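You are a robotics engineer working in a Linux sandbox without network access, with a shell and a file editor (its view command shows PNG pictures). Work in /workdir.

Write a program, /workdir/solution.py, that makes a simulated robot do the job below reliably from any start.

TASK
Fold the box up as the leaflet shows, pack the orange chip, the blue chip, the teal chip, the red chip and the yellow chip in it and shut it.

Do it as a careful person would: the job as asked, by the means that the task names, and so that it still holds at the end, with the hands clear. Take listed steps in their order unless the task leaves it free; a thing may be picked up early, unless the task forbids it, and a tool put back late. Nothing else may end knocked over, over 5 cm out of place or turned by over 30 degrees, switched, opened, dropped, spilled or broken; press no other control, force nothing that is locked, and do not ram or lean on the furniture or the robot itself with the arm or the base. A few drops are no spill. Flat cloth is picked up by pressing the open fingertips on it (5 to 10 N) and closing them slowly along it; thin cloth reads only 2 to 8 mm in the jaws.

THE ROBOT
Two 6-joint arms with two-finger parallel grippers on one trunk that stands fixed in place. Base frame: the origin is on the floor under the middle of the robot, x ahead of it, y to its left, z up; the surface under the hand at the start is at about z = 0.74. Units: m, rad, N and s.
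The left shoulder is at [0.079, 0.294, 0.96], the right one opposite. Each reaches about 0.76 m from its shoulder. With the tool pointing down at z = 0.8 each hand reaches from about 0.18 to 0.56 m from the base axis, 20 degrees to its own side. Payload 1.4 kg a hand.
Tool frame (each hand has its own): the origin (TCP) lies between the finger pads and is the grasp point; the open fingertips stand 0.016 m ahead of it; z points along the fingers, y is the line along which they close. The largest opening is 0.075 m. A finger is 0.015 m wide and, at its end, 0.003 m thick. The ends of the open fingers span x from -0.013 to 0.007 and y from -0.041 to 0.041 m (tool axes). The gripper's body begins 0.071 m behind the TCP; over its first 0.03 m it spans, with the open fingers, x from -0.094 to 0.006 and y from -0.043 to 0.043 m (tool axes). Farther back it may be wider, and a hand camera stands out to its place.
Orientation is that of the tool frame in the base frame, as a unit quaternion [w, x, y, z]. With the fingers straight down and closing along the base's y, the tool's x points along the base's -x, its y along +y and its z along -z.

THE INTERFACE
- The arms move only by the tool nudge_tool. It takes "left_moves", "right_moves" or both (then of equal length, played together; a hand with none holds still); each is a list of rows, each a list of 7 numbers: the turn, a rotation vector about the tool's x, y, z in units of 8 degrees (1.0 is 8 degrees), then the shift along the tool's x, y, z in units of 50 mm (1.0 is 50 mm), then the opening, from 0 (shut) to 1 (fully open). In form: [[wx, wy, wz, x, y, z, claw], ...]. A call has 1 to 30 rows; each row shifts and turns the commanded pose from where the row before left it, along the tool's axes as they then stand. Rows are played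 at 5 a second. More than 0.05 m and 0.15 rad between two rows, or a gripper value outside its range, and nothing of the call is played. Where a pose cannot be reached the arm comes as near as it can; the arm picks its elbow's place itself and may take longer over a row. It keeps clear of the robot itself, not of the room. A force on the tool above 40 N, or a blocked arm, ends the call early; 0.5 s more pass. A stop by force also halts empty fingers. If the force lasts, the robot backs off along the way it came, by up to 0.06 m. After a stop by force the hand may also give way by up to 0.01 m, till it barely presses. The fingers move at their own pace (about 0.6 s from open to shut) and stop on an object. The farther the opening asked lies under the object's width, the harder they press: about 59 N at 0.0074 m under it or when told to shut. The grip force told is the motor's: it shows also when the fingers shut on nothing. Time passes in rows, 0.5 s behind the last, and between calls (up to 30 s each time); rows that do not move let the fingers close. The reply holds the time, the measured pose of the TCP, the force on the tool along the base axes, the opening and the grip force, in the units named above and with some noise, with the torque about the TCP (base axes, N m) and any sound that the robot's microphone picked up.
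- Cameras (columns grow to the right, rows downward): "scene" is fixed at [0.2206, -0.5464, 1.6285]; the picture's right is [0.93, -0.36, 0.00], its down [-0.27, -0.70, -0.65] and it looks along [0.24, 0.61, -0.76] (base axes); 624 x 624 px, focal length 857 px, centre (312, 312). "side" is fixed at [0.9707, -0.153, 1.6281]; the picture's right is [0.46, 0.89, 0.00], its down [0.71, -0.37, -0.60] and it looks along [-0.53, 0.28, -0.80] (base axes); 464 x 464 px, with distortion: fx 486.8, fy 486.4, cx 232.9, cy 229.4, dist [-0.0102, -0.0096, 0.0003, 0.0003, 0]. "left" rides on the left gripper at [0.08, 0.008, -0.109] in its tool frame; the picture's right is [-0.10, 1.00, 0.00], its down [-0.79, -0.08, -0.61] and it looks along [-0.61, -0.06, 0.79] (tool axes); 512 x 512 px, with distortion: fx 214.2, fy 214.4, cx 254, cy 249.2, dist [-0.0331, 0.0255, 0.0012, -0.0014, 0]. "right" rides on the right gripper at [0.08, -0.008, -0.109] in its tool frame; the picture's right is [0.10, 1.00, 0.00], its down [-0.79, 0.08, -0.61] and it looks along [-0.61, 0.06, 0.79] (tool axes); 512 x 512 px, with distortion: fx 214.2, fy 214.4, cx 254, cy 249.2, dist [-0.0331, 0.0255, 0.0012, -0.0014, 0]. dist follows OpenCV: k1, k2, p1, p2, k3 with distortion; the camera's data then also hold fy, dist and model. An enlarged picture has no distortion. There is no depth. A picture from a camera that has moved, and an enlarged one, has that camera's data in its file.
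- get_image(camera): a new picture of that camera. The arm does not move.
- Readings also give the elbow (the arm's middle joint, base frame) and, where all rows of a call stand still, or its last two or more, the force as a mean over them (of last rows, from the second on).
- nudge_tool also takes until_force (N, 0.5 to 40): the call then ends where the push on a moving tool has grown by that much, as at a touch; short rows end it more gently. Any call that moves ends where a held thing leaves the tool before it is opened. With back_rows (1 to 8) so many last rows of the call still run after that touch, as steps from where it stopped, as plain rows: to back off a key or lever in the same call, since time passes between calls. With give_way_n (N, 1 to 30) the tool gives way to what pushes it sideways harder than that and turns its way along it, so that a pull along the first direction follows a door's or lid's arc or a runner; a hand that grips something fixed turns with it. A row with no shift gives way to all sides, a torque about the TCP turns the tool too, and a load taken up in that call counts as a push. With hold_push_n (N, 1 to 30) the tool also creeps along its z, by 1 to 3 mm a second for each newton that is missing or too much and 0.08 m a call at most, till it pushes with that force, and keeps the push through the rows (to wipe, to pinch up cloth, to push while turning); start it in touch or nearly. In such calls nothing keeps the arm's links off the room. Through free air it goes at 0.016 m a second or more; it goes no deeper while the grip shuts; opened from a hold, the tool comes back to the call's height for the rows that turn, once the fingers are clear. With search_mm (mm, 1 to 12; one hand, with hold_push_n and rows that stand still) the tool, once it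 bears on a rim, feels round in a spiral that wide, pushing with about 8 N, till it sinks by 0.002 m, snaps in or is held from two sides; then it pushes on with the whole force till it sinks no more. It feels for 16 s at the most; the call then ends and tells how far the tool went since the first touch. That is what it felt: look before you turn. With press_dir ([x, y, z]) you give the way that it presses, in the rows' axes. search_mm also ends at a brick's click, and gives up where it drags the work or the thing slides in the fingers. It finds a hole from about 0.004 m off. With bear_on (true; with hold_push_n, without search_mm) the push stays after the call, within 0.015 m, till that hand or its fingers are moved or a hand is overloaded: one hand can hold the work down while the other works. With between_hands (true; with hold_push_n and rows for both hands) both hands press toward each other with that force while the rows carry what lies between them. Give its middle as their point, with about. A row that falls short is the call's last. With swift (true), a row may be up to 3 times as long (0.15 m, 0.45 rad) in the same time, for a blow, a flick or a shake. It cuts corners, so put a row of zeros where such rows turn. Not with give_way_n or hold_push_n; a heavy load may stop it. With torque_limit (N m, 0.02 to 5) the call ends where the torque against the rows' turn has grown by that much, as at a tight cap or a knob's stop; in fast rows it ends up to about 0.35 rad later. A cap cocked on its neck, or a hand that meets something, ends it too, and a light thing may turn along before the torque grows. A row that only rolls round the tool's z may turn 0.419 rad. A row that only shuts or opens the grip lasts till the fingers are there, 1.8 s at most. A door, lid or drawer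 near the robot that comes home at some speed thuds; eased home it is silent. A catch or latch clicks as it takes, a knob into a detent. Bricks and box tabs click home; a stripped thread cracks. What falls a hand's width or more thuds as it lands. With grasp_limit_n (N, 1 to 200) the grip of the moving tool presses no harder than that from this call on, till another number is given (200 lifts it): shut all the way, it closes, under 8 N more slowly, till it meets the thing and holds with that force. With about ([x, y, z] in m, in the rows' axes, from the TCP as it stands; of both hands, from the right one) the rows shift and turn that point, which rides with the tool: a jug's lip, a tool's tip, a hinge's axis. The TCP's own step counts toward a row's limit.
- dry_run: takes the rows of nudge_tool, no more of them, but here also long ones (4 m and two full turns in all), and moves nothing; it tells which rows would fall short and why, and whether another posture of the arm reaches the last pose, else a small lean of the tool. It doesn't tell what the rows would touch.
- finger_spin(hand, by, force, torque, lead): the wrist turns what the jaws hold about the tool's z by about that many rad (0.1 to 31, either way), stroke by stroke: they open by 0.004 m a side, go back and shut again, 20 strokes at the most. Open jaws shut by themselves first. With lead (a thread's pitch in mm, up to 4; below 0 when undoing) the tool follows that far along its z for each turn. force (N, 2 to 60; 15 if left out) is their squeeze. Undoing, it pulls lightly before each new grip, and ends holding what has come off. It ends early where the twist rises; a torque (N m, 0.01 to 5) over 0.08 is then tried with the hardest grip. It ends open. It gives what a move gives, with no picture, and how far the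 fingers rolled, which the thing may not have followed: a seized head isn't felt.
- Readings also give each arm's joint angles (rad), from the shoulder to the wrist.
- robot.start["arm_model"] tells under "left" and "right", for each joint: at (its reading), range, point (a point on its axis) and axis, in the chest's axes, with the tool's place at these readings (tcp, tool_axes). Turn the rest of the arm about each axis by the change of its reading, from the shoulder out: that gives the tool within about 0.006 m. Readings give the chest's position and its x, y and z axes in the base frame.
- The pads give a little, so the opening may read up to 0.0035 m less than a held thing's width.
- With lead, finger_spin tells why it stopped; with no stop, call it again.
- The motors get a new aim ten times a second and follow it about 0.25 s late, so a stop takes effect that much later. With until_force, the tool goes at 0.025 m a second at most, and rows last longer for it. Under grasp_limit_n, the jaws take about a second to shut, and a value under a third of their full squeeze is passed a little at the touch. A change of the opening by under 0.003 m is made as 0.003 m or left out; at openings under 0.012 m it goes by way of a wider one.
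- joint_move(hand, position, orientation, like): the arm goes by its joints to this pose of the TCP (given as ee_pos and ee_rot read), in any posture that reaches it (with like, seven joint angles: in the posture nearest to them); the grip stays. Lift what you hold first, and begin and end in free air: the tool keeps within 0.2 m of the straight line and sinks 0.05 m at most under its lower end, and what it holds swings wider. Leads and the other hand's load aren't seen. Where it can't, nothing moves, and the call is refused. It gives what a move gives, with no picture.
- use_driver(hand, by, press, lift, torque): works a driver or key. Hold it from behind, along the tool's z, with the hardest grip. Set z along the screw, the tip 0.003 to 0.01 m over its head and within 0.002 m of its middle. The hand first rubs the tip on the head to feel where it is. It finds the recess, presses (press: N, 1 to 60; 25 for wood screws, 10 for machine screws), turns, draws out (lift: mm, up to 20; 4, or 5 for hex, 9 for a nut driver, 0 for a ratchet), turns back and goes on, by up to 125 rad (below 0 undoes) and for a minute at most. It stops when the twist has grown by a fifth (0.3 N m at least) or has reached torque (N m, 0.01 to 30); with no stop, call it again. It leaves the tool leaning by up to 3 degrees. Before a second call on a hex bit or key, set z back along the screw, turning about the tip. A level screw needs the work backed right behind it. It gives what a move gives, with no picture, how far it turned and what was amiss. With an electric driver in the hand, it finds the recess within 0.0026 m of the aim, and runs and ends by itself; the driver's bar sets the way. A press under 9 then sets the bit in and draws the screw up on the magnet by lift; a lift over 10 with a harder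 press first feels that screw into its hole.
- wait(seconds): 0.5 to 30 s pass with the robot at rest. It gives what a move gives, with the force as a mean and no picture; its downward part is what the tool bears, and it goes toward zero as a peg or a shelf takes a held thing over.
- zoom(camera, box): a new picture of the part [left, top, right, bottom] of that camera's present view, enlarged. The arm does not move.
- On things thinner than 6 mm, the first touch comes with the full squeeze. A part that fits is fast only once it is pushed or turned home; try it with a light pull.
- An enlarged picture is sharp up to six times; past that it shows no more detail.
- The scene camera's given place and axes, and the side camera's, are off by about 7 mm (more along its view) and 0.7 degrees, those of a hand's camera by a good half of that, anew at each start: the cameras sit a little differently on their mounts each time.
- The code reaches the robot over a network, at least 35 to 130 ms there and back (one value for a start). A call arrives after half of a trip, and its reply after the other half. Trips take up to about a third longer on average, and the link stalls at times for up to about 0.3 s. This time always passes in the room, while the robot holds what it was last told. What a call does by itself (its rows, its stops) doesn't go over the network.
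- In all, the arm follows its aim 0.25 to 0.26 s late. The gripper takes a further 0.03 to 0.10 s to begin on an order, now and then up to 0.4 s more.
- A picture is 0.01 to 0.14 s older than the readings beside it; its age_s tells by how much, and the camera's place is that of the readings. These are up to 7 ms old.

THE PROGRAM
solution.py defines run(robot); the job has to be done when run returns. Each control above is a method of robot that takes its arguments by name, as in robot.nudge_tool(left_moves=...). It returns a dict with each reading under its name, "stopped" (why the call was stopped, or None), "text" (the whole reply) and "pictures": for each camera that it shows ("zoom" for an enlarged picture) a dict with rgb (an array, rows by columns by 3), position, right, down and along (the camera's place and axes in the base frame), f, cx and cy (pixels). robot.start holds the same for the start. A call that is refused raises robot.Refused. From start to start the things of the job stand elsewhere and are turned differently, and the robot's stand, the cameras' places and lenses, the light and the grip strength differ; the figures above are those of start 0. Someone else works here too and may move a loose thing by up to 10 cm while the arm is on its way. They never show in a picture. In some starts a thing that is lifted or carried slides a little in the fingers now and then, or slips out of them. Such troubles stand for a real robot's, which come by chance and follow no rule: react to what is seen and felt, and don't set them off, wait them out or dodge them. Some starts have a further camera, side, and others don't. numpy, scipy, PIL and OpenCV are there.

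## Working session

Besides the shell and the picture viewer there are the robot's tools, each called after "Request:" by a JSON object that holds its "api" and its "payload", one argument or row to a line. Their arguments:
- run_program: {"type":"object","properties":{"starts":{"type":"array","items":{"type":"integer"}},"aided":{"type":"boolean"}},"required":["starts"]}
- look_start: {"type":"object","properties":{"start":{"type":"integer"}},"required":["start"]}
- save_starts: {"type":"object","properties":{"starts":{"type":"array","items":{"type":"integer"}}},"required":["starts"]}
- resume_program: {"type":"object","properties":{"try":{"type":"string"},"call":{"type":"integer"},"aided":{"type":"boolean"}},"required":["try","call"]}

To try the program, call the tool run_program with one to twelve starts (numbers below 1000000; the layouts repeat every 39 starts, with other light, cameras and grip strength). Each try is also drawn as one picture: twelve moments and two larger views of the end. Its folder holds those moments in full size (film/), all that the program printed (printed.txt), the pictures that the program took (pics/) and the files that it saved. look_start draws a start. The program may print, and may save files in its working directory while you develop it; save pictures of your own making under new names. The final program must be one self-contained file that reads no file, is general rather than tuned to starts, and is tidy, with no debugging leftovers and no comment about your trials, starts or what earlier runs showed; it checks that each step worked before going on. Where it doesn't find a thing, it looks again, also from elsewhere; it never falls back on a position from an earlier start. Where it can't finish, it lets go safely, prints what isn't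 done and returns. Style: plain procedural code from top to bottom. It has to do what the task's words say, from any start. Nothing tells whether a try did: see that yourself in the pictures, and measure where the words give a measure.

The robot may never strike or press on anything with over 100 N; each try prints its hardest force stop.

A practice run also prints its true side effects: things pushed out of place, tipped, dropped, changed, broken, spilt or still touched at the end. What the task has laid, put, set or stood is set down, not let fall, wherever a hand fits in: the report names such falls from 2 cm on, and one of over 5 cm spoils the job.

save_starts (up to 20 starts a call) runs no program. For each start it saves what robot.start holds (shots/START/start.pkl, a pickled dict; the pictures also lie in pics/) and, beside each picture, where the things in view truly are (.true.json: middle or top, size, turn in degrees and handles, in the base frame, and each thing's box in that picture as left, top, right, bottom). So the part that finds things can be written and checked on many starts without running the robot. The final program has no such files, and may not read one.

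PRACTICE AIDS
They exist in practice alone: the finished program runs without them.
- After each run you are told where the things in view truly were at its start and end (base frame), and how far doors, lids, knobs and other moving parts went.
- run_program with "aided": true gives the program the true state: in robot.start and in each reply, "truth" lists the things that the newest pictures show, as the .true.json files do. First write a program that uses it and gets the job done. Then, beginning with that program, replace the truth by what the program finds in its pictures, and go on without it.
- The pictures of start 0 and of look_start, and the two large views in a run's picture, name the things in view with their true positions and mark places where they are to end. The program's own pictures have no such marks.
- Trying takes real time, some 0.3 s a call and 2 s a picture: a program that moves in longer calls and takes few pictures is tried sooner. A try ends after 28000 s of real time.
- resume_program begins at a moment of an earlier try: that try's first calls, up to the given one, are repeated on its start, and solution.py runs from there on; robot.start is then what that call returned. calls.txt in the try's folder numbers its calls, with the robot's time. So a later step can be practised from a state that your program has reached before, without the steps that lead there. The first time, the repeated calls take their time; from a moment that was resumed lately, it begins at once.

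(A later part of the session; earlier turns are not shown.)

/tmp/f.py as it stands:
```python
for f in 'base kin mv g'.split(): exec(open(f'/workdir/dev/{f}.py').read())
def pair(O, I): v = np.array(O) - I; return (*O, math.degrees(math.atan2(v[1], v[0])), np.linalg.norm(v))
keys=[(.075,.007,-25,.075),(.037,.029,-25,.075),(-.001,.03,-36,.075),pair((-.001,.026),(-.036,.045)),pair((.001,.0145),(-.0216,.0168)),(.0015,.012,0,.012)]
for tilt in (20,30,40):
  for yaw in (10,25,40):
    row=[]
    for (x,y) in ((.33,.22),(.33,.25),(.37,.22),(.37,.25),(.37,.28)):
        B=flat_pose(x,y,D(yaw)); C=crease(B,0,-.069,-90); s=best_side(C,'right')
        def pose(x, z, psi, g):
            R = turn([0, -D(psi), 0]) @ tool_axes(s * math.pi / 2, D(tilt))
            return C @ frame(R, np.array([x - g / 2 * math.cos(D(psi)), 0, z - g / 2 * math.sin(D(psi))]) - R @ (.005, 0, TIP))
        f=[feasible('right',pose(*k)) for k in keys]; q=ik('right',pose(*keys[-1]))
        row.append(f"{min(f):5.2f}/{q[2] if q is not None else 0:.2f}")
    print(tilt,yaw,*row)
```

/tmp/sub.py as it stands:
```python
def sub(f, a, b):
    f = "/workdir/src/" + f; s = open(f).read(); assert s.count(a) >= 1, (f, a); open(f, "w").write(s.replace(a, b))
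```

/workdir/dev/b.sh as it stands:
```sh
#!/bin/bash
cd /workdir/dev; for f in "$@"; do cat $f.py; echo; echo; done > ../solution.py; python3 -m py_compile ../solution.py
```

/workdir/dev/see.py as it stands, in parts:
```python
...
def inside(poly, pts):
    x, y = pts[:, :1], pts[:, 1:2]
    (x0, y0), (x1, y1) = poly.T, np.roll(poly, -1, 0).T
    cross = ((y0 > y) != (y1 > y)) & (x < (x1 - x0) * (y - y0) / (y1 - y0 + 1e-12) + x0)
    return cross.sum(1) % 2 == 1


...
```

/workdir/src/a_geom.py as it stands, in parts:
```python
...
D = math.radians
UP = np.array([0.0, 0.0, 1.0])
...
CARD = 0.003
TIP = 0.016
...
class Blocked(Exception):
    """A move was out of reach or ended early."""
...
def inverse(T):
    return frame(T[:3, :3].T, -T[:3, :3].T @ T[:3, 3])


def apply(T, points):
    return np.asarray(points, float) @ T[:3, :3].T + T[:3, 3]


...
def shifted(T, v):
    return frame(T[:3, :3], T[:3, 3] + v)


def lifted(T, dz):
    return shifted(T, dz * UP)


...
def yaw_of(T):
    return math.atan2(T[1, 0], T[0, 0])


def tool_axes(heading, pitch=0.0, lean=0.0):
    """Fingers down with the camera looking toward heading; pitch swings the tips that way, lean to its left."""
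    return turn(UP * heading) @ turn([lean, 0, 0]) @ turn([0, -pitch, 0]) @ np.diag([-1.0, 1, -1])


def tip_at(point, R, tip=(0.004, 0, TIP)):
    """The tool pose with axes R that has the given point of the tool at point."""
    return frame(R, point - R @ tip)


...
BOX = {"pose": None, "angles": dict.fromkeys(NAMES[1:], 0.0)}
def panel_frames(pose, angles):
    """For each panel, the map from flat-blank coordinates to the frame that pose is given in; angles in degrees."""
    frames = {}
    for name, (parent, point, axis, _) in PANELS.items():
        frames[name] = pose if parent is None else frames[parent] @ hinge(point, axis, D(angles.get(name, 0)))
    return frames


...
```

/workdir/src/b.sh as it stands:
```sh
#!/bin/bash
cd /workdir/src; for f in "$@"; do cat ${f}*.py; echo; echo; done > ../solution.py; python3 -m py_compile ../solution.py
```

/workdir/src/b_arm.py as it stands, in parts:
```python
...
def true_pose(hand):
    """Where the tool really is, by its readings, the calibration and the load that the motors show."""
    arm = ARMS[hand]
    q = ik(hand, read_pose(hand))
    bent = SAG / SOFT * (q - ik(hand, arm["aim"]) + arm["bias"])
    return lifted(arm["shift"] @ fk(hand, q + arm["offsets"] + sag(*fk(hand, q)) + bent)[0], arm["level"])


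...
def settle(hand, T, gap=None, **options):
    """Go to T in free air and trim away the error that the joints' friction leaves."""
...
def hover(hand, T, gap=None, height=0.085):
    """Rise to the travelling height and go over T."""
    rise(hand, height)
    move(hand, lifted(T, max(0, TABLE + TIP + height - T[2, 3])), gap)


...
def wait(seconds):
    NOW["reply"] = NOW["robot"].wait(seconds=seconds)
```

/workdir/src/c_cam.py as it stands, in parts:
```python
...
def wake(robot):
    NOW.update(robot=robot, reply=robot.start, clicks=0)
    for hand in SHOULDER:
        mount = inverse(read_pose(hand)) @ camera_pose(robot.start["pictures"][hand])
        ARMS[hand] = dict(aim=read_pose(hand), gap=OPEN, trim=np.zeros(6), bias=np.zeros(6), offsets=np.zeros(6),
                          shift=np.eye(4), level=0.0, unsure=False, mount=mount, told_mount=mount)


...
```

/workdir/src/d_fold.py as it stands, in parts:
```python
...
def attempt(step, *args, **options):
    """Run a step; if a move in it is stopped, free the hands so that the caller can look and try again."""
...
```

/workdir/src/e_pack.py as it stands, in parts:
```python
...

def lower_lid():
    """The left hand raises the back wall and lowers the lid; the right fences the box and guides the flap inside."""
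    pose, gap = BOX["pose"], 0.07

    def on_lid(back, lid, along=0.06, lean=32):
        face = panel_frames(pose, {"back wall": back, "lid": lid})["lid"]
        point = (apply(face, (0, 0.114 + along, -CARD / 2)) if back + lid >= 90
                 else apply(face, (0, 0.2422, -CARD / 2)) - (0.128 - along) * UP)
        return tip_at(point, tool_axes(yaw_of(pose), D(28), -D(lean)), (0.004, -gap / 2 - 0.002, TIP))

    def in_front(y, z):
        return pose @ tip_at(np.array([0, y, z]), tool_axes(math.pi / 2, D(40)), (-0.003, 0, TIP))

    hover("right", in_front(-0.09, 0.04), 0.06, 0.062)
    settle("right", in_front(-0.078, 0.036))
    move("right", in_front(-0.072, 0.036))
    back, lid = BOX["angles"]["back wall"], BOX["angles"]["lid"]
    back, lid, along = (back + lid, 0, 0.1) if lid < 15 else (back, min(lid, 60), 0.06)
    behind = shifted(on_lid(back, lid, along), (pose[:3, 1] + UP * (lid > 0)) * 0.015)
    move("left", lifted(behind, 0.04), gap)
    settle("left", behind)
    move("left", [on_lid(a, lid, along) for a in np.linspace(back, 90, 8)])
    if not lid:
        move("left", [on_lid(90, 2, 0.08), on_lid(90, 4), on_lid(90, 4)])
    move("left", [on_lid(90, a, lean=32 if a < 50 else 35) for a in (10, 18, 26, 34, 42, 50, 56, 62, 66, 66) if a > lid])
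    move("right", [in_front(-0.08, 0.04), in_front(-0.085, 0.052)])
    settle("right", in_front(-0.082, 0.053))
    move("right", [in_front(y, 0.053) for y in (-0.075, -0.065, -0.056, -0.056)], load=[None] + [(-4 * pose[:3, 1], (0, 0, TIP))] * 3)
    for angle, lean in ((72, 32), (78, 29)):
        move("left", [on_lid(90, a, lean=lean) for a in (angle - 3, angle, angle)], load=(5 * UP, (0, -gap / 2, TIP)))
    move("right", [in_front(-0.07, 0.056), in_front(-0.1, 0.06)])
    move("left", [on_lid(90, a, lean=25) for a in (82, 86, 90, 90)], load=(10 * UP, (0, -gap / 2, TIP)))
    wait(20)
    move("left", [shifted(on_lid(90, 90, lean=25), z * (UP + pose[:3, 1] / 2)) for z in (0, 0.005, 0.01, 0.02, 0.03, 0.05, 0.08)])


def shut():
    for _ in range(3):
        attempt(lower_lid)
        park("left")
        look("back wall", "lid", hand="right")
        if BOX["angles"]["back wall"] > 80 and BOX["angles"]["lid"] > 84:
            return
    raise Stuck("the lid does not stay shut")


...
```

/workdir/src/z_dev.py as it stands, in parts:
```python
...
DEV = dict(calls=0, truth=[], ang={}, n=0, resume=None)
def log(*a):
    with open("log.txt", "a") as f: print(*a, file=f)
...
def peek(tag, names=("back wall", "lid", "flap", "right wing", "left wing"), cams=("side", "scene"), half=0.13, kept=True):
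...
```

View /tmp/m1.png

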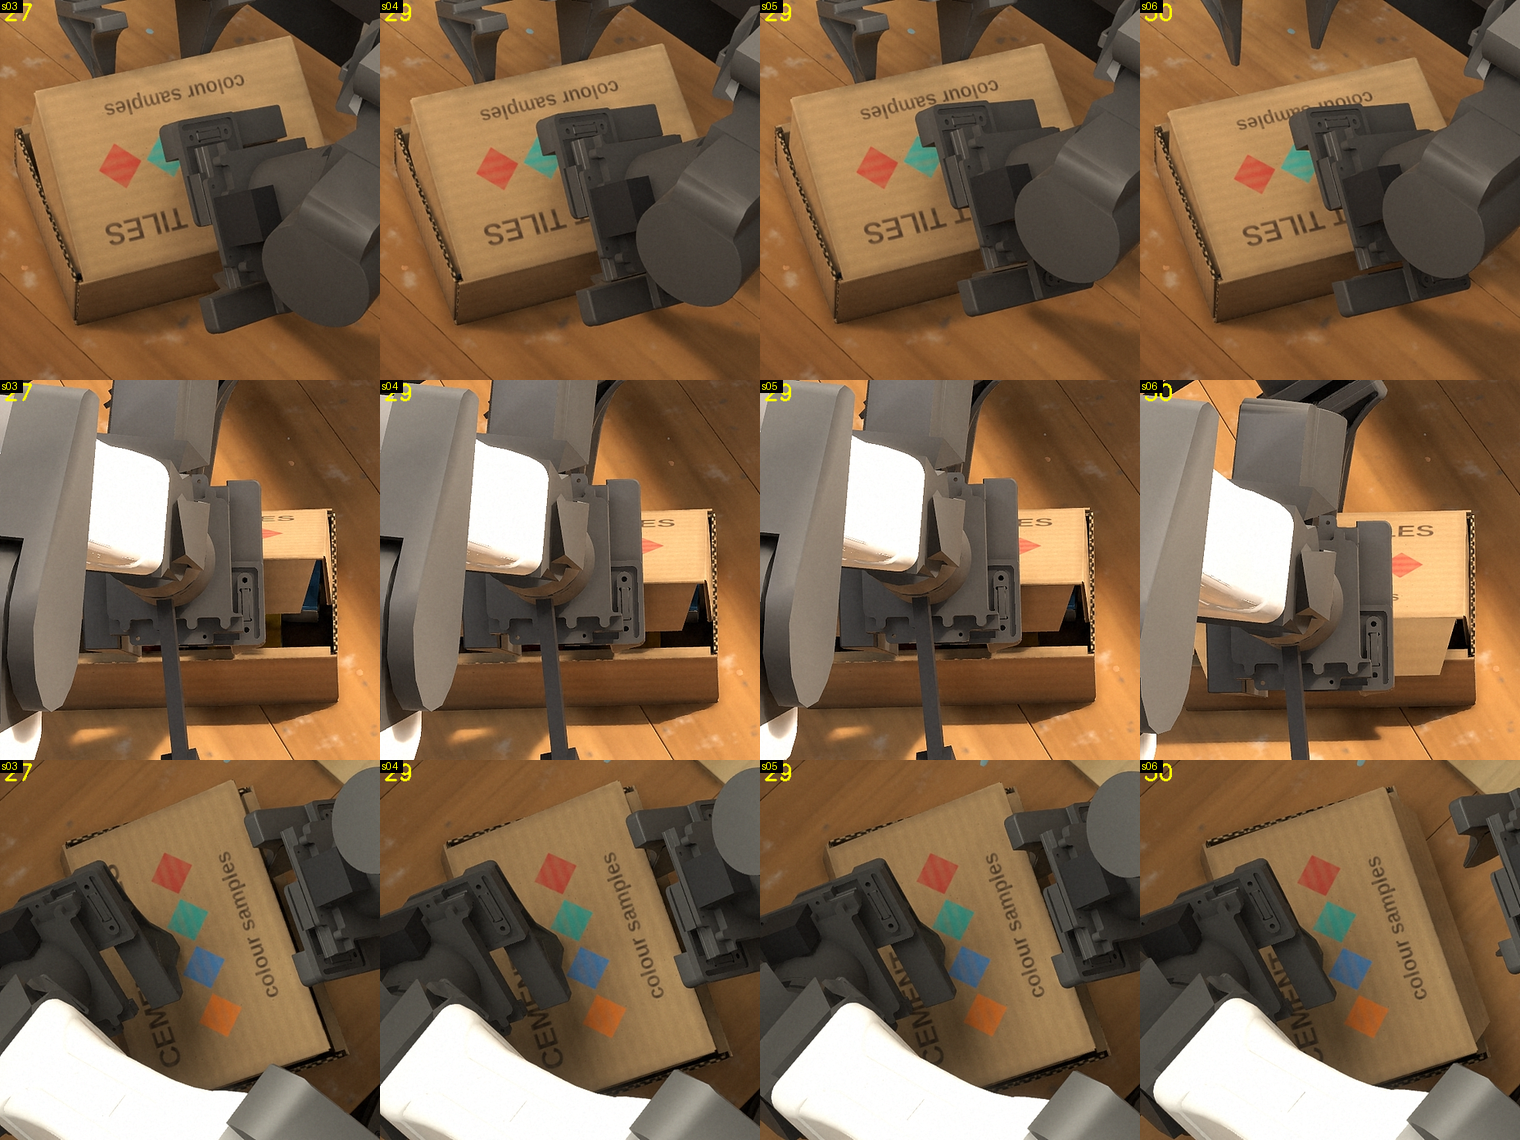

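```bash
cd /workdir
python3 - <<'E'
s=open('/workdir/src/e_pack.py').read()
a=s.index('def lower_lid'); b=s.index('def shut')
s=s[:a]+'''def lower_lid():
    """The left hand raises the back wall and lowers the lid; the right fences the box and tucks the flap inside."""
    pose, gap = BOX["pose"], 0.07
    presser, corner, ahead = (0.004, -gap / 2 - 0.002, TIP), (-0.013, 0, 0.015), pose[:3, 1]

    def on_lid(back, lid, along=0.06, lean=32):
        face = panel_frames(pose, {"back wall": back, "lid": lid})["lid"]
        point = (apply(face, (0, 0.114 + along, -CARD / 2)) if back + lid >= 90
                 else apply(face, (0, 0.2422, -CARD / 2)) - (0.128 - along) * UP)
        return tip_at(point, tool_axes(yaw_of(pose), D(28), -D(lean)), presser)

    def in_front(y, z):
        return pose @ tip_at(np.array([0, y, z]), tool_axes(math.pi / 2, D(35)), corner)

    def on_flap(lid, flap, along):
        face = panel_frames(np.eye(4), {"back wall": 90, "lid": lid, "flap": flap})["flap"]
        return in_front(*apply(face, (0, 0.2422 + along, -CARD / 2))[1:])

    hover("right", in_front(-0.085, 0.04), 0.06, 0.062)
    settle("right", in_front(-0.075, 0.038))
    move("right", in_front(-0.067, 0.038))
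    # A lid that is bent already is pushed next to its crease, or its wings would come down on the ears.
    back, lid, flap = (BOX["angles"][name] for name in ("back wall", "lid", "flap"))
    back, lid, along = (back + lid, 0, 0.1) if lid < 15 else (back, min(lid, 56), 0.006)
    behind = shifted(on_lid(back, lid, along), ahead * 0.015)
    move("left", lifted(behind, 0.04), gap)
    settle("left", behind)
    move("left", [on_lid(a, lid, along) for a in np.linspace(back, 90, 8)])
    move("left", [on_lid(90, lid + 4 * t, along + (0.06 - along) * t) for t in (0.3, 0.6, 1, 1)])
    for along in (0.022, 0.016, 0.028):
        move("left", [on_lid(90, a, lean=32 if a < 50 else 35) for a in (10, 18, 26, 34, 42, 50, 56, 62, 66, 66) if a > lid + 4])
        move("right", [in_front(-0.095, 0.05), in_front(-0.095, 0.09)])
        settle("right", on_flap(65, flap - 18, along))
        keys = [(65, flap, 0), (65, (flap + 95) / 2, 2), (66, 95, 4), (68, 106, 4), (72, 105, 4), (72, 105, 4)]
        move("right", [on_flap(a, b, along) for a, b, _ in keys], load=[(-force * ahead, corner) for *_, force in keys], step=0.006)
        move("left", [on_lid(90, a, lean=30) for a in (69, 72, 75, 78, 78, 78)], load=[(force * UP, presser) for force in (3, 5, 8, 12, 12, 12)])
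        if apply(inverse(pose) @ true_pose("left"), presser)[2] < 0.0625:
            break
        lid = 58
        move("left", [on_lid(90, a, lean=35) for a in (70, 64, 62)])
    else:
        raise Blocked("the flap does not go in")
    move("right", [in_front(-0.075, 0.066), in_front(-0.1, 0.07)])
    move("left", [on_lid(90, a, lean=25) for a in (82, 86, 90, 90)], load=(10 * UP, presser))
    wait(20)
    move("left", [shifted(on_lid(90, 90, lean=25), z * (UP + ahead / 2)) for z in (0, 0.005, 0.01, 0.02, 0.03, 0.05, 0.08)])


'''+s[b:]
open('/workdir/src/e_pack.py','w').write(s)
E
cat > src/x1.py <<'E'
_move = move
def move(hand, *a, **k):
    try: return _move(hand, *a, **k)
    finally:
        f = sys._getframe(1)
        if f.f_code.co_name == "lower_lid" and DEV.get("shown", 0) < 26 and f.f_lineno - lower_lid.__code__.co_firstlineno > 28:
            peek(f.f_lineno - lower_lid.__code__.co_firstlineno); log("      presser z", round(1000 * apply(inverse(BOX["pose"]) @ true_pose("left"), (.004, -.037, TIP))[2], 1))
E
cd src; ./b.sh a_ b_ c_cam d_ e_ y_truth z_ x1
```

```text
(no output)
```

Request:
{"api": "resume_program", "payload": {
  "try": "094_start9",
  "call": 824,
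  "aided": true
}}

```text
start 9: the program ran to its end; ended at 1733 s after 146 calls; force stops 1, the hardest at 40 N; side effects: none; picture: runs/095_start9/film.png
truly, at the start (base frame, m): box middle [0.411, 0.204, 0.741], turned 15.0 degrees; orange chip middle [0.607, -0.206, 0.757], turned 100.0 degrees; box inside top [0.41, 0.205, 0.743], turned 15.0 degrees; blue chip middle [0.552, -0.122, 0.757], turned 95.0 degrees; teal chip middle [0.52, -0.217, 0.757], turned 97.0 degrees; red chip middle [0.465, -0.133, 0.757], turned 101.0 degrees; yellow chip middle [0.432, -0.228, 0.757], turned 94.0 degrees; blue work shorts middle [0.399, -0.669, 0.773], its own corners (two of the hem, then the upper outer ends) [[0.353, -0.659, 0.741], [0.362, -0.788, 0.741], [0.466, -0.787, 0.746], [0.492, -0.639, 0.742]], the middle of its top edge [0.419, -0.745, 0.741], 18% lying open; box left front ear middle [0.32, 0.082, 0.741], turned to -0.0 degrees (shut 90.0, open 0.0); box left side middle [0.295, 0.173, 0.741], turned to 0.0 degrees (shut 90.0, open 0.0); box front wall middle [0.434, 0.115, 0.741], turned to -0.0 degrees (shut 90.0, open 0.0); box wall top middle [0.441, 0.09, 0.741], turned to -0.0 degrees (shut 90.0, open 0.0); box inner wall middle [0.447, 0.065, 0.741], turned to 0.0 degrees (shut 90.0, open 0.0); box left back ear middle [0.272, 0.261, 0.741], turned to 0.0 degrees (shut 90.0, open 0.0); box back wall middle [0.387, 0.292, 0.741], turned to -0.0 degrees (shut 90.0, open 0.0); box left lid wing middle [0.259, 0.35, 0.741], turned to 0.0 degrees (shut 90.0, open 0.0)
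truly, at the end (base frame, m): box middle [0.356, 0.133, 0.741], turned -27.0 degrees; orange chip middle [0.318, 0.183, 0.751], turned 156.0 degrees; box inside top [0.357, 0.135, 0.743], turned -27.0 degrees; blue chip middle [0.424, 0.132, 0.751], turned 59.0 degrees; teal chip middle [0.373, 0.161, 0.751], turned 153.0 degrees; red chip middle [0.316, 0.125, 0.751], turned 153.0 degrees; yellow chip middle [0.377, 0.098, 0.751], turned 153.0 degrees; yellow cloth middle [0.561, -0.359, 0.757], its own corners [[0.549, -0.377, 0.754], [0.437, -0.355, 0.749], [0.601, -0.299, 0.741], [0.676, -0.405, 0.741]], 28% lying open; chip board middle [0.514, -0.172, 0.744], turned 97.0 degrees; box left back ear middle [0.322, 0.224, 0.764], turned to 89.3 degrees (shut 90.0, open 0.0); box back wall middle [0.387, 0.196, 0.764], turned to 87.1 degrees (shut 90.0, open 0.0); box right front ear middle [0.387, 0.044, 0.764], turned to 89.6 degrees (shut 90.0, open 0.0); box left lid wing middle [0.275, 0.178, 0.771], turned to 88.7 degrees (shut 90.0, open 0.0); box left side middle [0.27, 0.176, 0.764], turned to 89.7 degrees (shut 90.0, open 0.0); box wall top middle [0.327, 0.074, 0.787], turned to 83.8 degrees (shut 90.0, open 0.0); box front wall middle [0.325, 0.071, 0.764], turned to 89.4 degrees (shut 90.0, open 0.0)
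truly, parts that move: box left front ear turns from 90 (shut) to 0 (open) degrees: -0 at the start, -11.8 to 143.7 on the way, 89.6 at the end; box left side turns from 90 (shut) to 0 (open) degrees: 0 at the start, 0 to 140.1 on the way, 89.7 at the end; box front wall turns from 90 (shut) to 0 (open) degrees: -0 at the start, -0.1 to 90.7 on the way, 89.4 at the end; box wall top turns from 90 (shut) to 0 (open) degrees: -0 at the start, -0.1 to 117 on the way, 83.8 at the end; box inner wall turns from 90 (shut) to 0 (open) degrees: 0 at the start, -1.4 to 109.4 on the way, 95.2 at the end; box left back ear turns from 90 (shut) to 0 (open) degrees: 0 at the start, -11.8 to 143.3 on the way, 89.3 at the end; box back wall turns from 90 (shut) to 0 (open) degrees: -0 at the start, -0.4 to 90.8 on the way, 87.1 at the end; box left lid wing turns from 90 (shut) to 0 (open) degrees: 0 at the start, 0 to 149.8 on the way, 88.7 at the end
The box is folded, packed and shut.
```

```bash
cd /workdir/runs; r=$(ls | tail -1); echo $r; grep -v sync $r/log.txt | head -50 | cut -c1-170
```

```text
095_start9
resume dt 0.10000000000013642
== shut the lid @call 824 t=1563.8 level -0.7 0.0
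   30 bw=90.6 ll=41.9 ff=62.6? rw=85.6? lw=89.4? box [371. 180.] -27  l [ 4. 59. 67.] [-6.  7. 17.] r [  -4. -102.   11.] [ 1. -8.  3.]
      presser z 87.5
   31 bw=90.6 ll=53.4 ff=38.2 rw=85.6? lw=89.4? box [371. 180.] -27  l [ 2. 55. 59.] [ 2. -1.  4.] r [ -2. -86.  79.] [ 0.  6. -7.]
      presser z 79.1
   34 bw=90.6 ll=50.5 ff=108.0 rw=85.6? lw=89.4? box [371. 180.] -27  l [ 3. 56. 60.] [0. 1. 6.] r [ -5. -56.  55.] [ 1. -7.  2.]
      presser z 80.8
   35 bw=89.6 ll=67.7 ff=103.7 rw=85.6? lw=89.4? box [371. 180.] -27  l [ 3. 52. 49.] [ 0. -1. 16.] r [ -8. -63.  49.] [-0. -7.  1.]
      presser z 66.9
   39 bw=83.6 ll=69.3 ff=111.9 rw=85.6? lw=89.4? box [373. 184.] -26  l [ 0. 58. 52.] [ 5. -3. -6.] r [ -7. -49.  58.] [-0. -2. -2.]
      presser z 71.5
   30 bw=83.6 ll=69.2 ff=112.1 rw=85.6? lw=89.4? box [373. 184.] -26  l [ 0. 57. 52.] [2. 0. 0.] r [ -7. -49.  58.] [-0. -2. -2.]
      presser z 71.8
   31 bw=85.0 ll=68.3 ff=61.6 rw=85.6? lw=89.4 box [373. 184.] -26  l [-1. 55. 52.] [ 2. -0. -0.] r [ -6. -82.  84.] [ 0.  8. -9.]
      presser z 71.9
   34 bw=85.4 ll=77.9 ff=74.8 rw=85.6? lw=89.4? box [378. 191.] -26  l [-3. 46. 52.] [ 2. -0. -0.] r [ -8. -63.  66.] [-0. -3.  2.]
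      presser z 71.8
   35 bw=87.0 ll=87.5 ff=40.2 rw=85.6? lw=89.1 box [378. 192.] -26  l [-8. 42. 36.] [ 2. -3.  6.] r [ -6. -55.  69.] [ 0.  1. -1.]
      presser z 52.7
   42 bw=87.1 ll=87.5 ff=39.7 rw=85.6? lw=89.1 box [378. 192.] -25  l [-7. 42. 36.] [ 2. -3.  6.] r [  -8. -121.   54.] [ 1.  3. -6.]
      presser z 52.7
   43 bw=90.6 ll=87.4 ff=10.9 rw=85.6? lw=89.1 box [378. 191.] -25  l [-7. 39. 34.] [-2. -0. 13.] r [  -9. -119.   55.] [ 1.  2. -4.]
      presser z 48.7
   45 bw=60.6 ll=57.9 ff=27.5 rw=85.6? lw=89.0 box [378. 190.] -26  l [ -3.  86. 107.] [ 6. -2. -9.] r [  -8. -118.   56.] [ 1.  1. -3.]
      presser z 120.4
878 lower_lid ['back wall 58?', 'lid 52'] at [0.378 0.19 ] -26 moved [10.  0.]  fw=89 wt=83 iw=96 bw=58 lid=52 flap=28 rs=89 rfe=90 rbe=90 rw=86 ls=89 lfe=90 lbe=90 lw=89
   30 bw=90.6 ll=42.8 ff=27.5? rw=85.6? lw=89.0? box [377. 183.] -26  l [10. 81. 50.] [-6. 12.  9.] r [ -2. -78.  25.] [ 0. -1. -1.]
      presser z 66.2
   31 bw=76.5 ll=53.1 ff=27.2 rw=85.6? lw=89.0? box [361. 154.] -27  l [ 6. 94. 50.] [ 0.  2. -0.] r [  1. -57.  79.] [ -0.   7. -10.]
      presser z 68.8
   34 bw=71.3 ll=50.3 ff=105.2 rw=85.6? lw=89.0? box [362. 151.] -26  l [  7. 100.  52.] [-2.  5.  3.] r [ -2. -21.  60.] [ 0. -6.  4.]
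      presser z 70.5
   35 bw=74.9 ll=59.9 ff=122.3 rw=85.6? lw=89.0? box [362. 151.] -26  l [ 7. 91. 48.] [-4.  4. 20.] r [ -3. -31.  52.] [ 0. -6.  2.]
      presser z 64.8
   39 bw=68.1 ll=59.6 ff=124.2 rw=85.6? lw=89.0? box [362. 150.] -26  l [  6. 100.  50.] [ 4.  0. -6.] r [ -3. -12.  60.] [-0. -1. -1.]
      presser z 68.9
   30 bw=68.0 ll=59.6 ff=124.2 rw=85.6? lw=89.0? box [362. 150.] -26  l [ 7. 99. 51.] [1. 3. 0.] r [ -3. -12.  60.] [-0. -1. -1.]
      presser z 69.2
   31 bw=67.0 ll=59.5 ff=69.6 rw=85.6? lw=89.0? box [360. 146.] -26  l [  5. 100.  51.] [ 1.  1. -0.] r [ -3. -48.  81.] [-0.  8. -9.]
      presser z 69.7
   34 bw=66.1 ll=57.8 ff=126.1 rw=85.6? lw=89.0 box [360. 146.] -26  l [  5. 101.  51.] [0. 2. 0.] r [-3. -5. 71.] [-1. -3.  2.]
      presser z 70.0
   35 bw=68.8 ll=60.0 ff=132.3 rw=85.6? lw=89.0? box [360. 144.] -26  l [ 5. 95. 51.] [-6.  4. 23.] r [-3. -9. 65.] [-0. -2. -1.]
      presser z 68.0
   39 bw=61.5 ll=62.3 ff=126.5 rw=85.6? lw=88.7 box [360. 144.] -26  l [  5. 104.  53.] [ 3.  0. -4.] r [-3.  0. 70.] [-0.  1. -2.]
      presser z 71.6
   30 bw=61.3 ll=62.5 ff=126.3 rw=85.6? lw=88.7 box [360. 144.] -26  l [  5. 103.  53.] [-0.  3.  2.] r [-3.  1. 70.] [-0.  1. -2.]
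      presser z 71.8
   31 bw=61.8 ll=62.4 ff=75.7 rw=85.6? lw=88.7? box [360. 143.] -26  l [  5. 102.  53.] [1. 2. 1.] r [ -4. -45.  82.] [ 0.  7. -8.]
```

```bash
cd /workdir; cat > /tmp/e.py <<'E'
exec(open('/tmp/sub.py').read())
sub('e_pack.py','''    def in_front(y, z):
        return pose @ tip_at(np.array([0, y, z]), tool_axes(math.pi / 2, D(35)), corner)''','''    def in_front(y, z, pitch=41):
        return pose @ tip_at(np.array([0, y, z]), tool_axes(math.pi / 2, D(pitch)), corner)''')
sub('e_pack.py','''    hover("right", in_front(-0.085, 0.04), 0.06, 0.062)
    settle("right", in_front(-0.075, 0.038))
    move("right", in_front(-0.067, 0.038))''','''    hover("right", in_front(-0.085, 0.04, 50), 0.06, 0.062)
    settle("right", in_front(-0.075, 0.04, 50))
    move("right", in_front(-0.067, 0.04, 50))''')
sub('e_pack.py','[in_front(-0.095, 0.05), in_front(-0.095, 0.09)]','[in_front(-0.095, 0.055, 48), in_front(-0.095, 0.09)]')
sub('e_pack.py','''        move("left", [on_lid(90, a, lean=35) for a in (70, 64, 62)])
''','''        move("left", [on_lid(90, 66, lean=35)] * 2)
''')
sub('e_pack.py','lid = 58','lid = 60')
E
python3 /tmp/e.py; cat >> src/x1.py <<'E'
def run(robot):
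    wake(robot); DEV["step"] = DEV["resume"]
    attempt(lower_lid); wait(5); peek("end")
E
cd src; ./b.sh a_ b_ c_cam d_ e_ y_truth z_ x1
```

```text
(no output)
```

Request:
{"api": "resume_program", "payload": {
  "try": "094_start9",
  "call": 824,
  "aided": true
}}

```text
start 9: the program ran to its end; ended at 1626 s after 49 calls; force stops 0; side effects: sample box lid is still touched; picture: runs/096_start9/film.png
truly, at the start (base frame, m): box middle [0.411, 0.204, 0.741], turned 15.0 degrees; orange chip middle [0.607, -0.206, 0.757], turned 100.0 degrees; box inside top [0.41, 0.205, 0.743], turned 15.0 degrees; blue chip middle [0.552, -0.122, 0.757], turned 95.0 degrees; teal chip middle [0.52, -0.217, 0.757], turned 97.0 degrees; red chip middle [0.465, -0.133, 0.757], turned 101.0 degrees; yellow chip middle [0.432, -0.228, 0.757], turned 94.0 degrees; blue work shorts middle [0.399, -0.669, 0.773], its own corners (two of the hem, then the upper outer ends) [[0.353, -0.659, 0.741], [0.362, -0.788, 0.741], [0.466, -0.787, 0.746], [0.492, -0.639, 0.742]], the middle of its top edge [0.419, -0.745, 0.741], 18% lying open; box left front ear middle [0.32, 0.082, 0.741], turned to -0.0 degrees (shut 90.0, open 0.0); box left side middle [0.295, 0.173, 0.741], turned to 0.0 degrees (shut 90.0, open 0.0); box front wall middle [0.434, 0.115, 0.741], turned to -0.0 degrees (shut 90.0, open 0.0); box wall top middle [0.441, 0.09, 0.741], turned to -0.0 degrees (shut 90.0, open 0.0); box inner wall middle [0.447, 0.065, 0.741], turned to 0.0 degrees (shut 90.0, open 0.0); box left back ear middle [0.272, 0.261, 0.741], turned to 0.0 degrees (shut 90.0, open 0.0); box back wall middle [0.387, 0.292, 0.741], turned to -0.0 degrees (shut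 90.0, open 0.0); box left lid wing middle [0.259, 0.35, 0.741], turned to 0.0 degrees (shut 90.0, open 0.0)
truly, at the end (base frame, m): box middle [0.371, 0.194, 0.741], turned -25.0 degrees; orange chip middle [0.331, 0.243, 0.751], turned 158.0 degrees; box inside top [0.372, 0.196, 0.743], turned -25.0 degrees; blue chip middle [0.439, 0.194, 0.751], turned 61.0 degrees; teal chip middle [0.387, 0.222, 0.751], turned 154.0 degrees; red chip middle [0.331, 0.186, 0.751], turned 154.0 degrees; yellow chip middle [0.393, 0.16, 0.751], turned 154.0 degrees; box lid middle [0.396, 0.247, 0.837], turned to 58.4 degrees (shut 90.0, open 0.0); box wall top middle [0.343, 0.135, 0.787], turned to 86.5 degrees (shut 90.0, open 0.0); box front wall middle [0.341, 0.132, 0.764], turned to 89.3 degrees (shut 90.0, open 0.0); box inner wall middle [0.344, 0.138, 0.765], turned to 92.5 degrees (shut 90.0, open 0.0); box lid flap middle [0.376, 0.206, 0.903], turned to 22.6 degrees (shut 90.0, open 0.0); box back wall middle [0.405, 0.267, 0.761], turned to 61.4 degrees (shut 90.0, open 0.0); box left lid wing middle [0.306, 0.272, 0.831], turned to 89.0 degrees (shut 90.0, open 0.0); box left front ear middle [0.281, 0.164, 0.765], turned to 89.6 degrees (shut 90.0, open 0.0); box right lid wing middle [0.473, 0.193, 0.831], turned to 85.9 degrees (shut 90.0, open 0.0)
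truly, parts that move: box left front ear turns from 90 (shut) to 0 (open) degrees: -0 at the start, -0 to 89.6 on the way, 89.6 at the end; box left side turns from 90 (shut) to 0 (open) degrees: 0 at the start, 0 to 88.9 on the way, 88.9 at the end; box front wall turns from 90 (shut) to 0 (open) degrees: -0 at the start, -0 to 89.4 on the way, 89.3 at the end; box wall top turns from 90 (shut) to 0 (open) degrees: -0 at the start, -0 to 86.5 on the way, 86.5 at the end; box inner wall turns from 90 (shut) to 0 (open) degrees: 0 at the start, 0 to 96 on the way, 92.5 at the end; box left back ear turns from 90 (shut) to 0 (open) degrees: 0 at the start, 0 to 90.2 on the way, 87.1 at the end; box back wall turns from 90 (shut) to 0 (open) degrees: -0 at the start, -0 to 90.6 on the way, 61.4 at the end; box left lid wing turns from 90 (shut) to 0 (open) degrees: 0 at the start, 0 to 89.4 on the way, 89 at the end
```

```bash
cd /workdir/runs; r=$(ls | tail -1); echo $r; grep -v sync $r/log.txt | head -50 | cut -c1-170
```

```text
096_start9
resume dt 0.10000000000013642
   30 bw=90.6 ll=65.2 ff=62.6 rw=85.6? lw=89.4 box [370. 195.] -25  l [ 3. 49. 51.] [-2.  3.  3.] r [  0. -74.  31.] [ 0.  1. -0.]
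      presser z 69.5
   31 bw=90.6 ll=65.7 ff=62.6 rw=85.6? lw=89.4 box [370. 195.] -25  l [ 3. 48. 50.] [-2.  3.  3.] r [ -1. -93.  85.] [-0.  9. -7.]
      presser z 69.3
   34 bw=84.7 ll=74.0 ff=91.5 rw=85.6? lw=89.4 box [370. 195.] -25  l [ 4. 48. 50.] [-0.  1.  1.] r [ -0. -61.  59.] [-0. -5.  3.]
      presser z 68.9
   35 bw=89.4 ll=74.2 ff=94.4 rw=85.6? lw=89.3 box [370. 195.] -25  l [ 3. 39. 46.] [-4.  1. 20.] r [ -1. -63.  58.] [-0. -4.  3.]
      presser z 63.9
   39 bw=85.1 ll=76.3 ff=87.9 rw=85.6? lw=89.3 box [371. 196.] -25  l [ 4. 46. 48.] [ 2. -1. -2.] r [ -1. -62.  59.] [-0. -4.  3.]
      presser z 66.6
   30 bw=85.1 ll=76.3 ff=87.9 rw=85.6? lw=89.3 box [371. 196.] -25  l [ 4. 46. 48.] [ 2. -1. -2.] r [ -1. -62.  59.] [-0. -4.  3.]
      presser z 66.8
   31 bw=86.6 ll=74.0 ff=63.4 rw=85.6? lw=89.3 box [371. 196.] -25  l [ 4. 45. 49.] [ 2. -1. -2.] r [  -2. -106.   74.] [ -1.   9. -11.]
      presser z 67.8
   34 bw=85.7 ll=79.8 ff=63.4 rw=85.6? lw=89.0 box [371. 196.] -25  l [ 4. 45. 49.] [ 2. -1. -2.] r [  0. -59.  68.] [ 0. -4.  3.]
      presser z 67.8
   35 bw=88.7 ll=86.1 ff=41.2 rw=85.6? lw=89.0 box [371. 196.] -25  l [ 0. 42. 36.] [ 2. -2.  6.] r [  1. -54.  70.] [ 0. -0.  0.]
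      presser z 52.3
   42 bw=88.7 ll=86.2 ff=40.6 rw=85.6? lw=89.0 box [371. 197.] -25  l [ 1. 41. 36.] [ 2. -3.  6.] r [   0. -120.   52.] [ 1.  4. -7.]
      presser z 52.2
   43 bw=90.6 ll=87.7 ff=6.2 rw=85.6? lw=89.0 box [371. 196.] -25  l [ 1. 39. 34.] [-3.  1. 15.] r [   1. -118.   54.] [ 1.  3. -5.]
      presser z 48.4
   45 bw=61.3 ll=58.2 ff=22.6 rw=86.0 lw=89.0 box [371. 194.] -25  l [  6.  84. 105.] [  7.  -3. -11.] r [  -1. -116.   55.] [ 1.  2. -4.]
      presser z 118.4
   end bw=61.4 ll=58.4 ff=22.6 rw=85.9 lw=89.0 box [371. 194.] -25  l [  3.  82. 106.] [ 5. -2. -8.] r [  -0. -116.   55.] [ 1.  2. -4.]
```

```bash
cd /workdir; cat > /tmp/e.py <<'E'
exec(open('/tmp/sub.py').read())
sub('e_pack.py','(-0.013, 0, 0.015), pose','(-0.005, 0, TIP), pose')
sub('e_pack.py','''    hover("right", in_front(-0.085, 0.04, 50), 0.06, 0.062)
    settle("right", in_front(-0.075, 0.04, 50))
    move("right", in_front(-0.067, 0.04, 50))''','''    hover("right", in_front(-0.088, 0.035, 50), 0.06, 0.062)
    settle("right", in_front(-0.078, 0.035, 50))
    move("right", in_front(-0.07, 0.035, 50))''')
sub('e_pack.py','(66, 95, 4), (68, 106, 4), (72, 105, 4), (72, 105, 4)]','(66, 95, 4), (67, 110, 5), (71, 110, 5), (71, 110, 5)]')
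sub('e_pack.py','(0.022, 0.016, 0.028)','(0.024, 0.019, 0.029)')
E
python3 /tmp/e.py; cd src; ./b.sh a_ b_ c_cam d_ e_ y_truth z_ x1
```

```text
(no output)
```

Request:
{"api": "resume_program", "payload": {
  "try": "094_start9",
  "call": 824,
  "aided": true
}}

```text
start 9: the program ran to its end; ended at 1617 s after 33 calls; force stops 0; side effects: none; picture: runs/097_start9/film.png
truly, at the start (base frame, m): box middle [0.411, 0.204, 0.741], turned 15.0 degrees; orange chip middle [0.607, -0.206, 0.757], turned 100.0 degrees; box inside top [0.41, 0.205, 0.743], turned 15.0 degrees; blue chip middle [0.552, -0.122, 0.757], turned 95.0 degrees; teal chip middle [0.52, -0.217, 0.757], turned 97.0 degrees; red chip middle [0.465, -0.133, 0.757], turned 101.0 degrees; yellow chip middle [0.432, -0.228, 0.757], turned 94.0 degrees; blue work shorts middle [0.399, -0.669, 0.773], its own corners (two of the hem, then the upper outer ends) [[0.353, -0.659, 0.741], [0.362, -0.788, 0.741], [0.466, -0.787, 0.746], [0.492, -0.639, 0.742]], the middle of its top edge [0.419, -0.745, 0.741], 18% lying open; box left front ear middle [0.32, 0.082, 0.741], turned to -0.0 degrees (shut 90.0, open 0.0); box left side middle [0.295, 0.173, 0.741], turned to 0.0 degrees (shut 90.0, open 0.0); box front wall middle [0.434, 0.115, 0.741], turned to -0.0 degrees (shut 90.0, open 0.0); box wall top middle [0.441, 0.09, 0.741], turned to -0.0 degrees (shut 90.0, open 0.0); box inner wall middle [0.447, 0.065, 0.741], turned to 0.0 degrees (shut 90.0, open 0.0); box left back ear middle [0.272, 0.261, 0.741], turned to 0.0 degrees (shut 90.0, open 0.0); box back wall middle [0.387, 0.292, 0.741], turned to -0.0 degrees (shut 90.0, open 0.0); box left lid wing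 middle [0.259, 0.35, 0.741], turned to 0.0 degrees (shut 90.0, open 0.0)
truly, at the end (base frame, m): box middle [0.371, 0.199, 0.741], turned -25.0 degrees; orange chip middle [0.331, 0.248, 0.751], turned 158.0 degrees; box inside top [0.372, 0.201, 0.743], turned -25.0 degrees; blue chip middle [0.439, 0.199, 0.751], turned 61.0 degrees; teal chip middle [0.388, 0.227, 0.751], turned 154.0 degrees; red chip middle [0.331, 0.19, 0.751], turned 155.0 degrees; yellow chip middle [0.393, 0.164, 0.751], turned 154.0 degrees; box wall top middle [0.343, 0.139, 0.787], turned to 84.8 degrees (shut 90.0, open 0.0); box front wall middle [0.342, 0.136, 0.764], turned to 89.4 degrees (shut 90.0, open 0.0); box inner wall middle [0.345, 0.142, 0.765], turned to 95.4 degrees (shut 90.0, open 0.0); box lid flap middle [0.347, 0.146, 0.764], turned to 83.8 degrees (shut 90.0, open 0.0); box back wall middle [0.401, 0.262, 0.764], turned to 87.3 degrees (shut 90.0, open 0.0); box lid middle [0.374, 0.205, 0.784], turned to 94.5 degrees (shut 90.0, open 0.0); box left back ear middle [0.335, 0.289, 0.764], turned to 89.4 degrees (shut 90.0, open 0.0); box right back ear middle [0.464, 0.228, 0.764], turned to 89.4 degrees (shut 90.0, open 0.0); box left lid wing middle [0.29, 0.243, 0.768], turned to 88.6 degrees (shut 90.0, open 0.0)
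truly, parts that move: box left front ear turns from 90 (shut) to 0 (open) degrees: -0 at the start, -0 to 89.6 on the way, 89.6 at the end; box left side turns from 90 (shut) to 0 (open) degrees: 0 at the start, 0 to 88.9 on the way, 88.9 at the end; box front wall turns from 90 (shut) to 0 (open) degrees: -0 at the start, -0 to 89.5 on the way, 89.4 at the end; box wall top turns from 90 (shut) to 0 (open) degrees: -0 at the start, -0 to 84.8 on the way, 84.8 at the end; box inner wall turns from 90 (shut) to 0 (open) degrees: 0 at the start, 0 to 96 on the way, 95.4 at the end; box left back ear turns from 90 (shut) to 0 (open) degrees: 0 at the start, 0 to 94.1 on the way, 89.4 at the end; box back wall turns from 90 (shut) to 0 (open) degrees: -0 at the start, -0 to 90.7 on the way, 87.3 at the end; box left lid wing turns from 90 (shut) to 0 (open) degrees: 0 at the start, 0 to 89.4 on the way, 88.6 at the end
```

```bash
cd /workdir/runs; r=$(ls | tail -1); echo $r; grep -v sync $r/log.txt | head -50 | cut -c1-170
```

```text
097_start9
resume dt 0.10000000000013642
   30 bw=90.6 ll=64.7 ff=62.6 rw=85.6? lw=89.4 box [370. 196.] -25  l [ 4. 48. 52.] [-2.  2.  3.] r [ -2. -74.  31.] [-1.  1. -1.]
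      presser z 71.4
   31 bw=90.6 ll=64.9 ff=62.6 rw=85.6? lw=89.4 box [370. 196.] -25  l [ 5. 47. 52.] [-2.  2.  3.] r [  0. -87.  91.] [ 0. 10. -9.]
      presser z 71.1
   34 bw=84.7 ll=73.9 ff=95.1 rw=85.6? lw=89.3 box [371. 199.] -25  l [ 6. 45. 51.] [-0.  1.  1.] r [  1. -58.  66.] [-0. -6.  4.]
      presser z 70.2
   35 bw=87.0 ll=91.6 ff=87.7 rw=85.6? lw=88.7 box [371. 200.] -25  l [ 1. 44. 33.] [ 2. -2.  3.] r [  3. -48.  72.] [ 0. -1.  1.]
      presser z 47.9
   42 bw=87.1 ll=91.8 ff=87.6 rw=85.6? lw=88.7 box [371. 200.] -25  l [ 1. 44. 33.] [ 2. -2.  3.] r [   1. -117.   59.] [-0.  3. -5.]
      presser z 47.8
   43 bw=90.7 ll=91.7 ff=86.9 rw=85.6? lw=88.7 box [371. 200.] -25  l [ 2. 40. 31.] [-2.  1. 12.] r [   0. -117.   60.] [-0.  2. -3.]
      presser z 44.3
   45 bw=87.3 ll=94.5 ff=83.8 rw=85.6? lw=88.6 box [371. 199.] -25  l [  8.  83. 109.] [ 4.  0. -6.] r [   0. -116.   61.] [-0.  0. -1.]
      presser z 122.7
   end bw=87.3 ll=94.5 ff=83.8 rw=85.6? lw=88.6 box [371. 199.] -25  l [  5.  82. 111.] [ 2.  1. -4.] r [   0. -116.   61.] [-0. -0. -1.]
```

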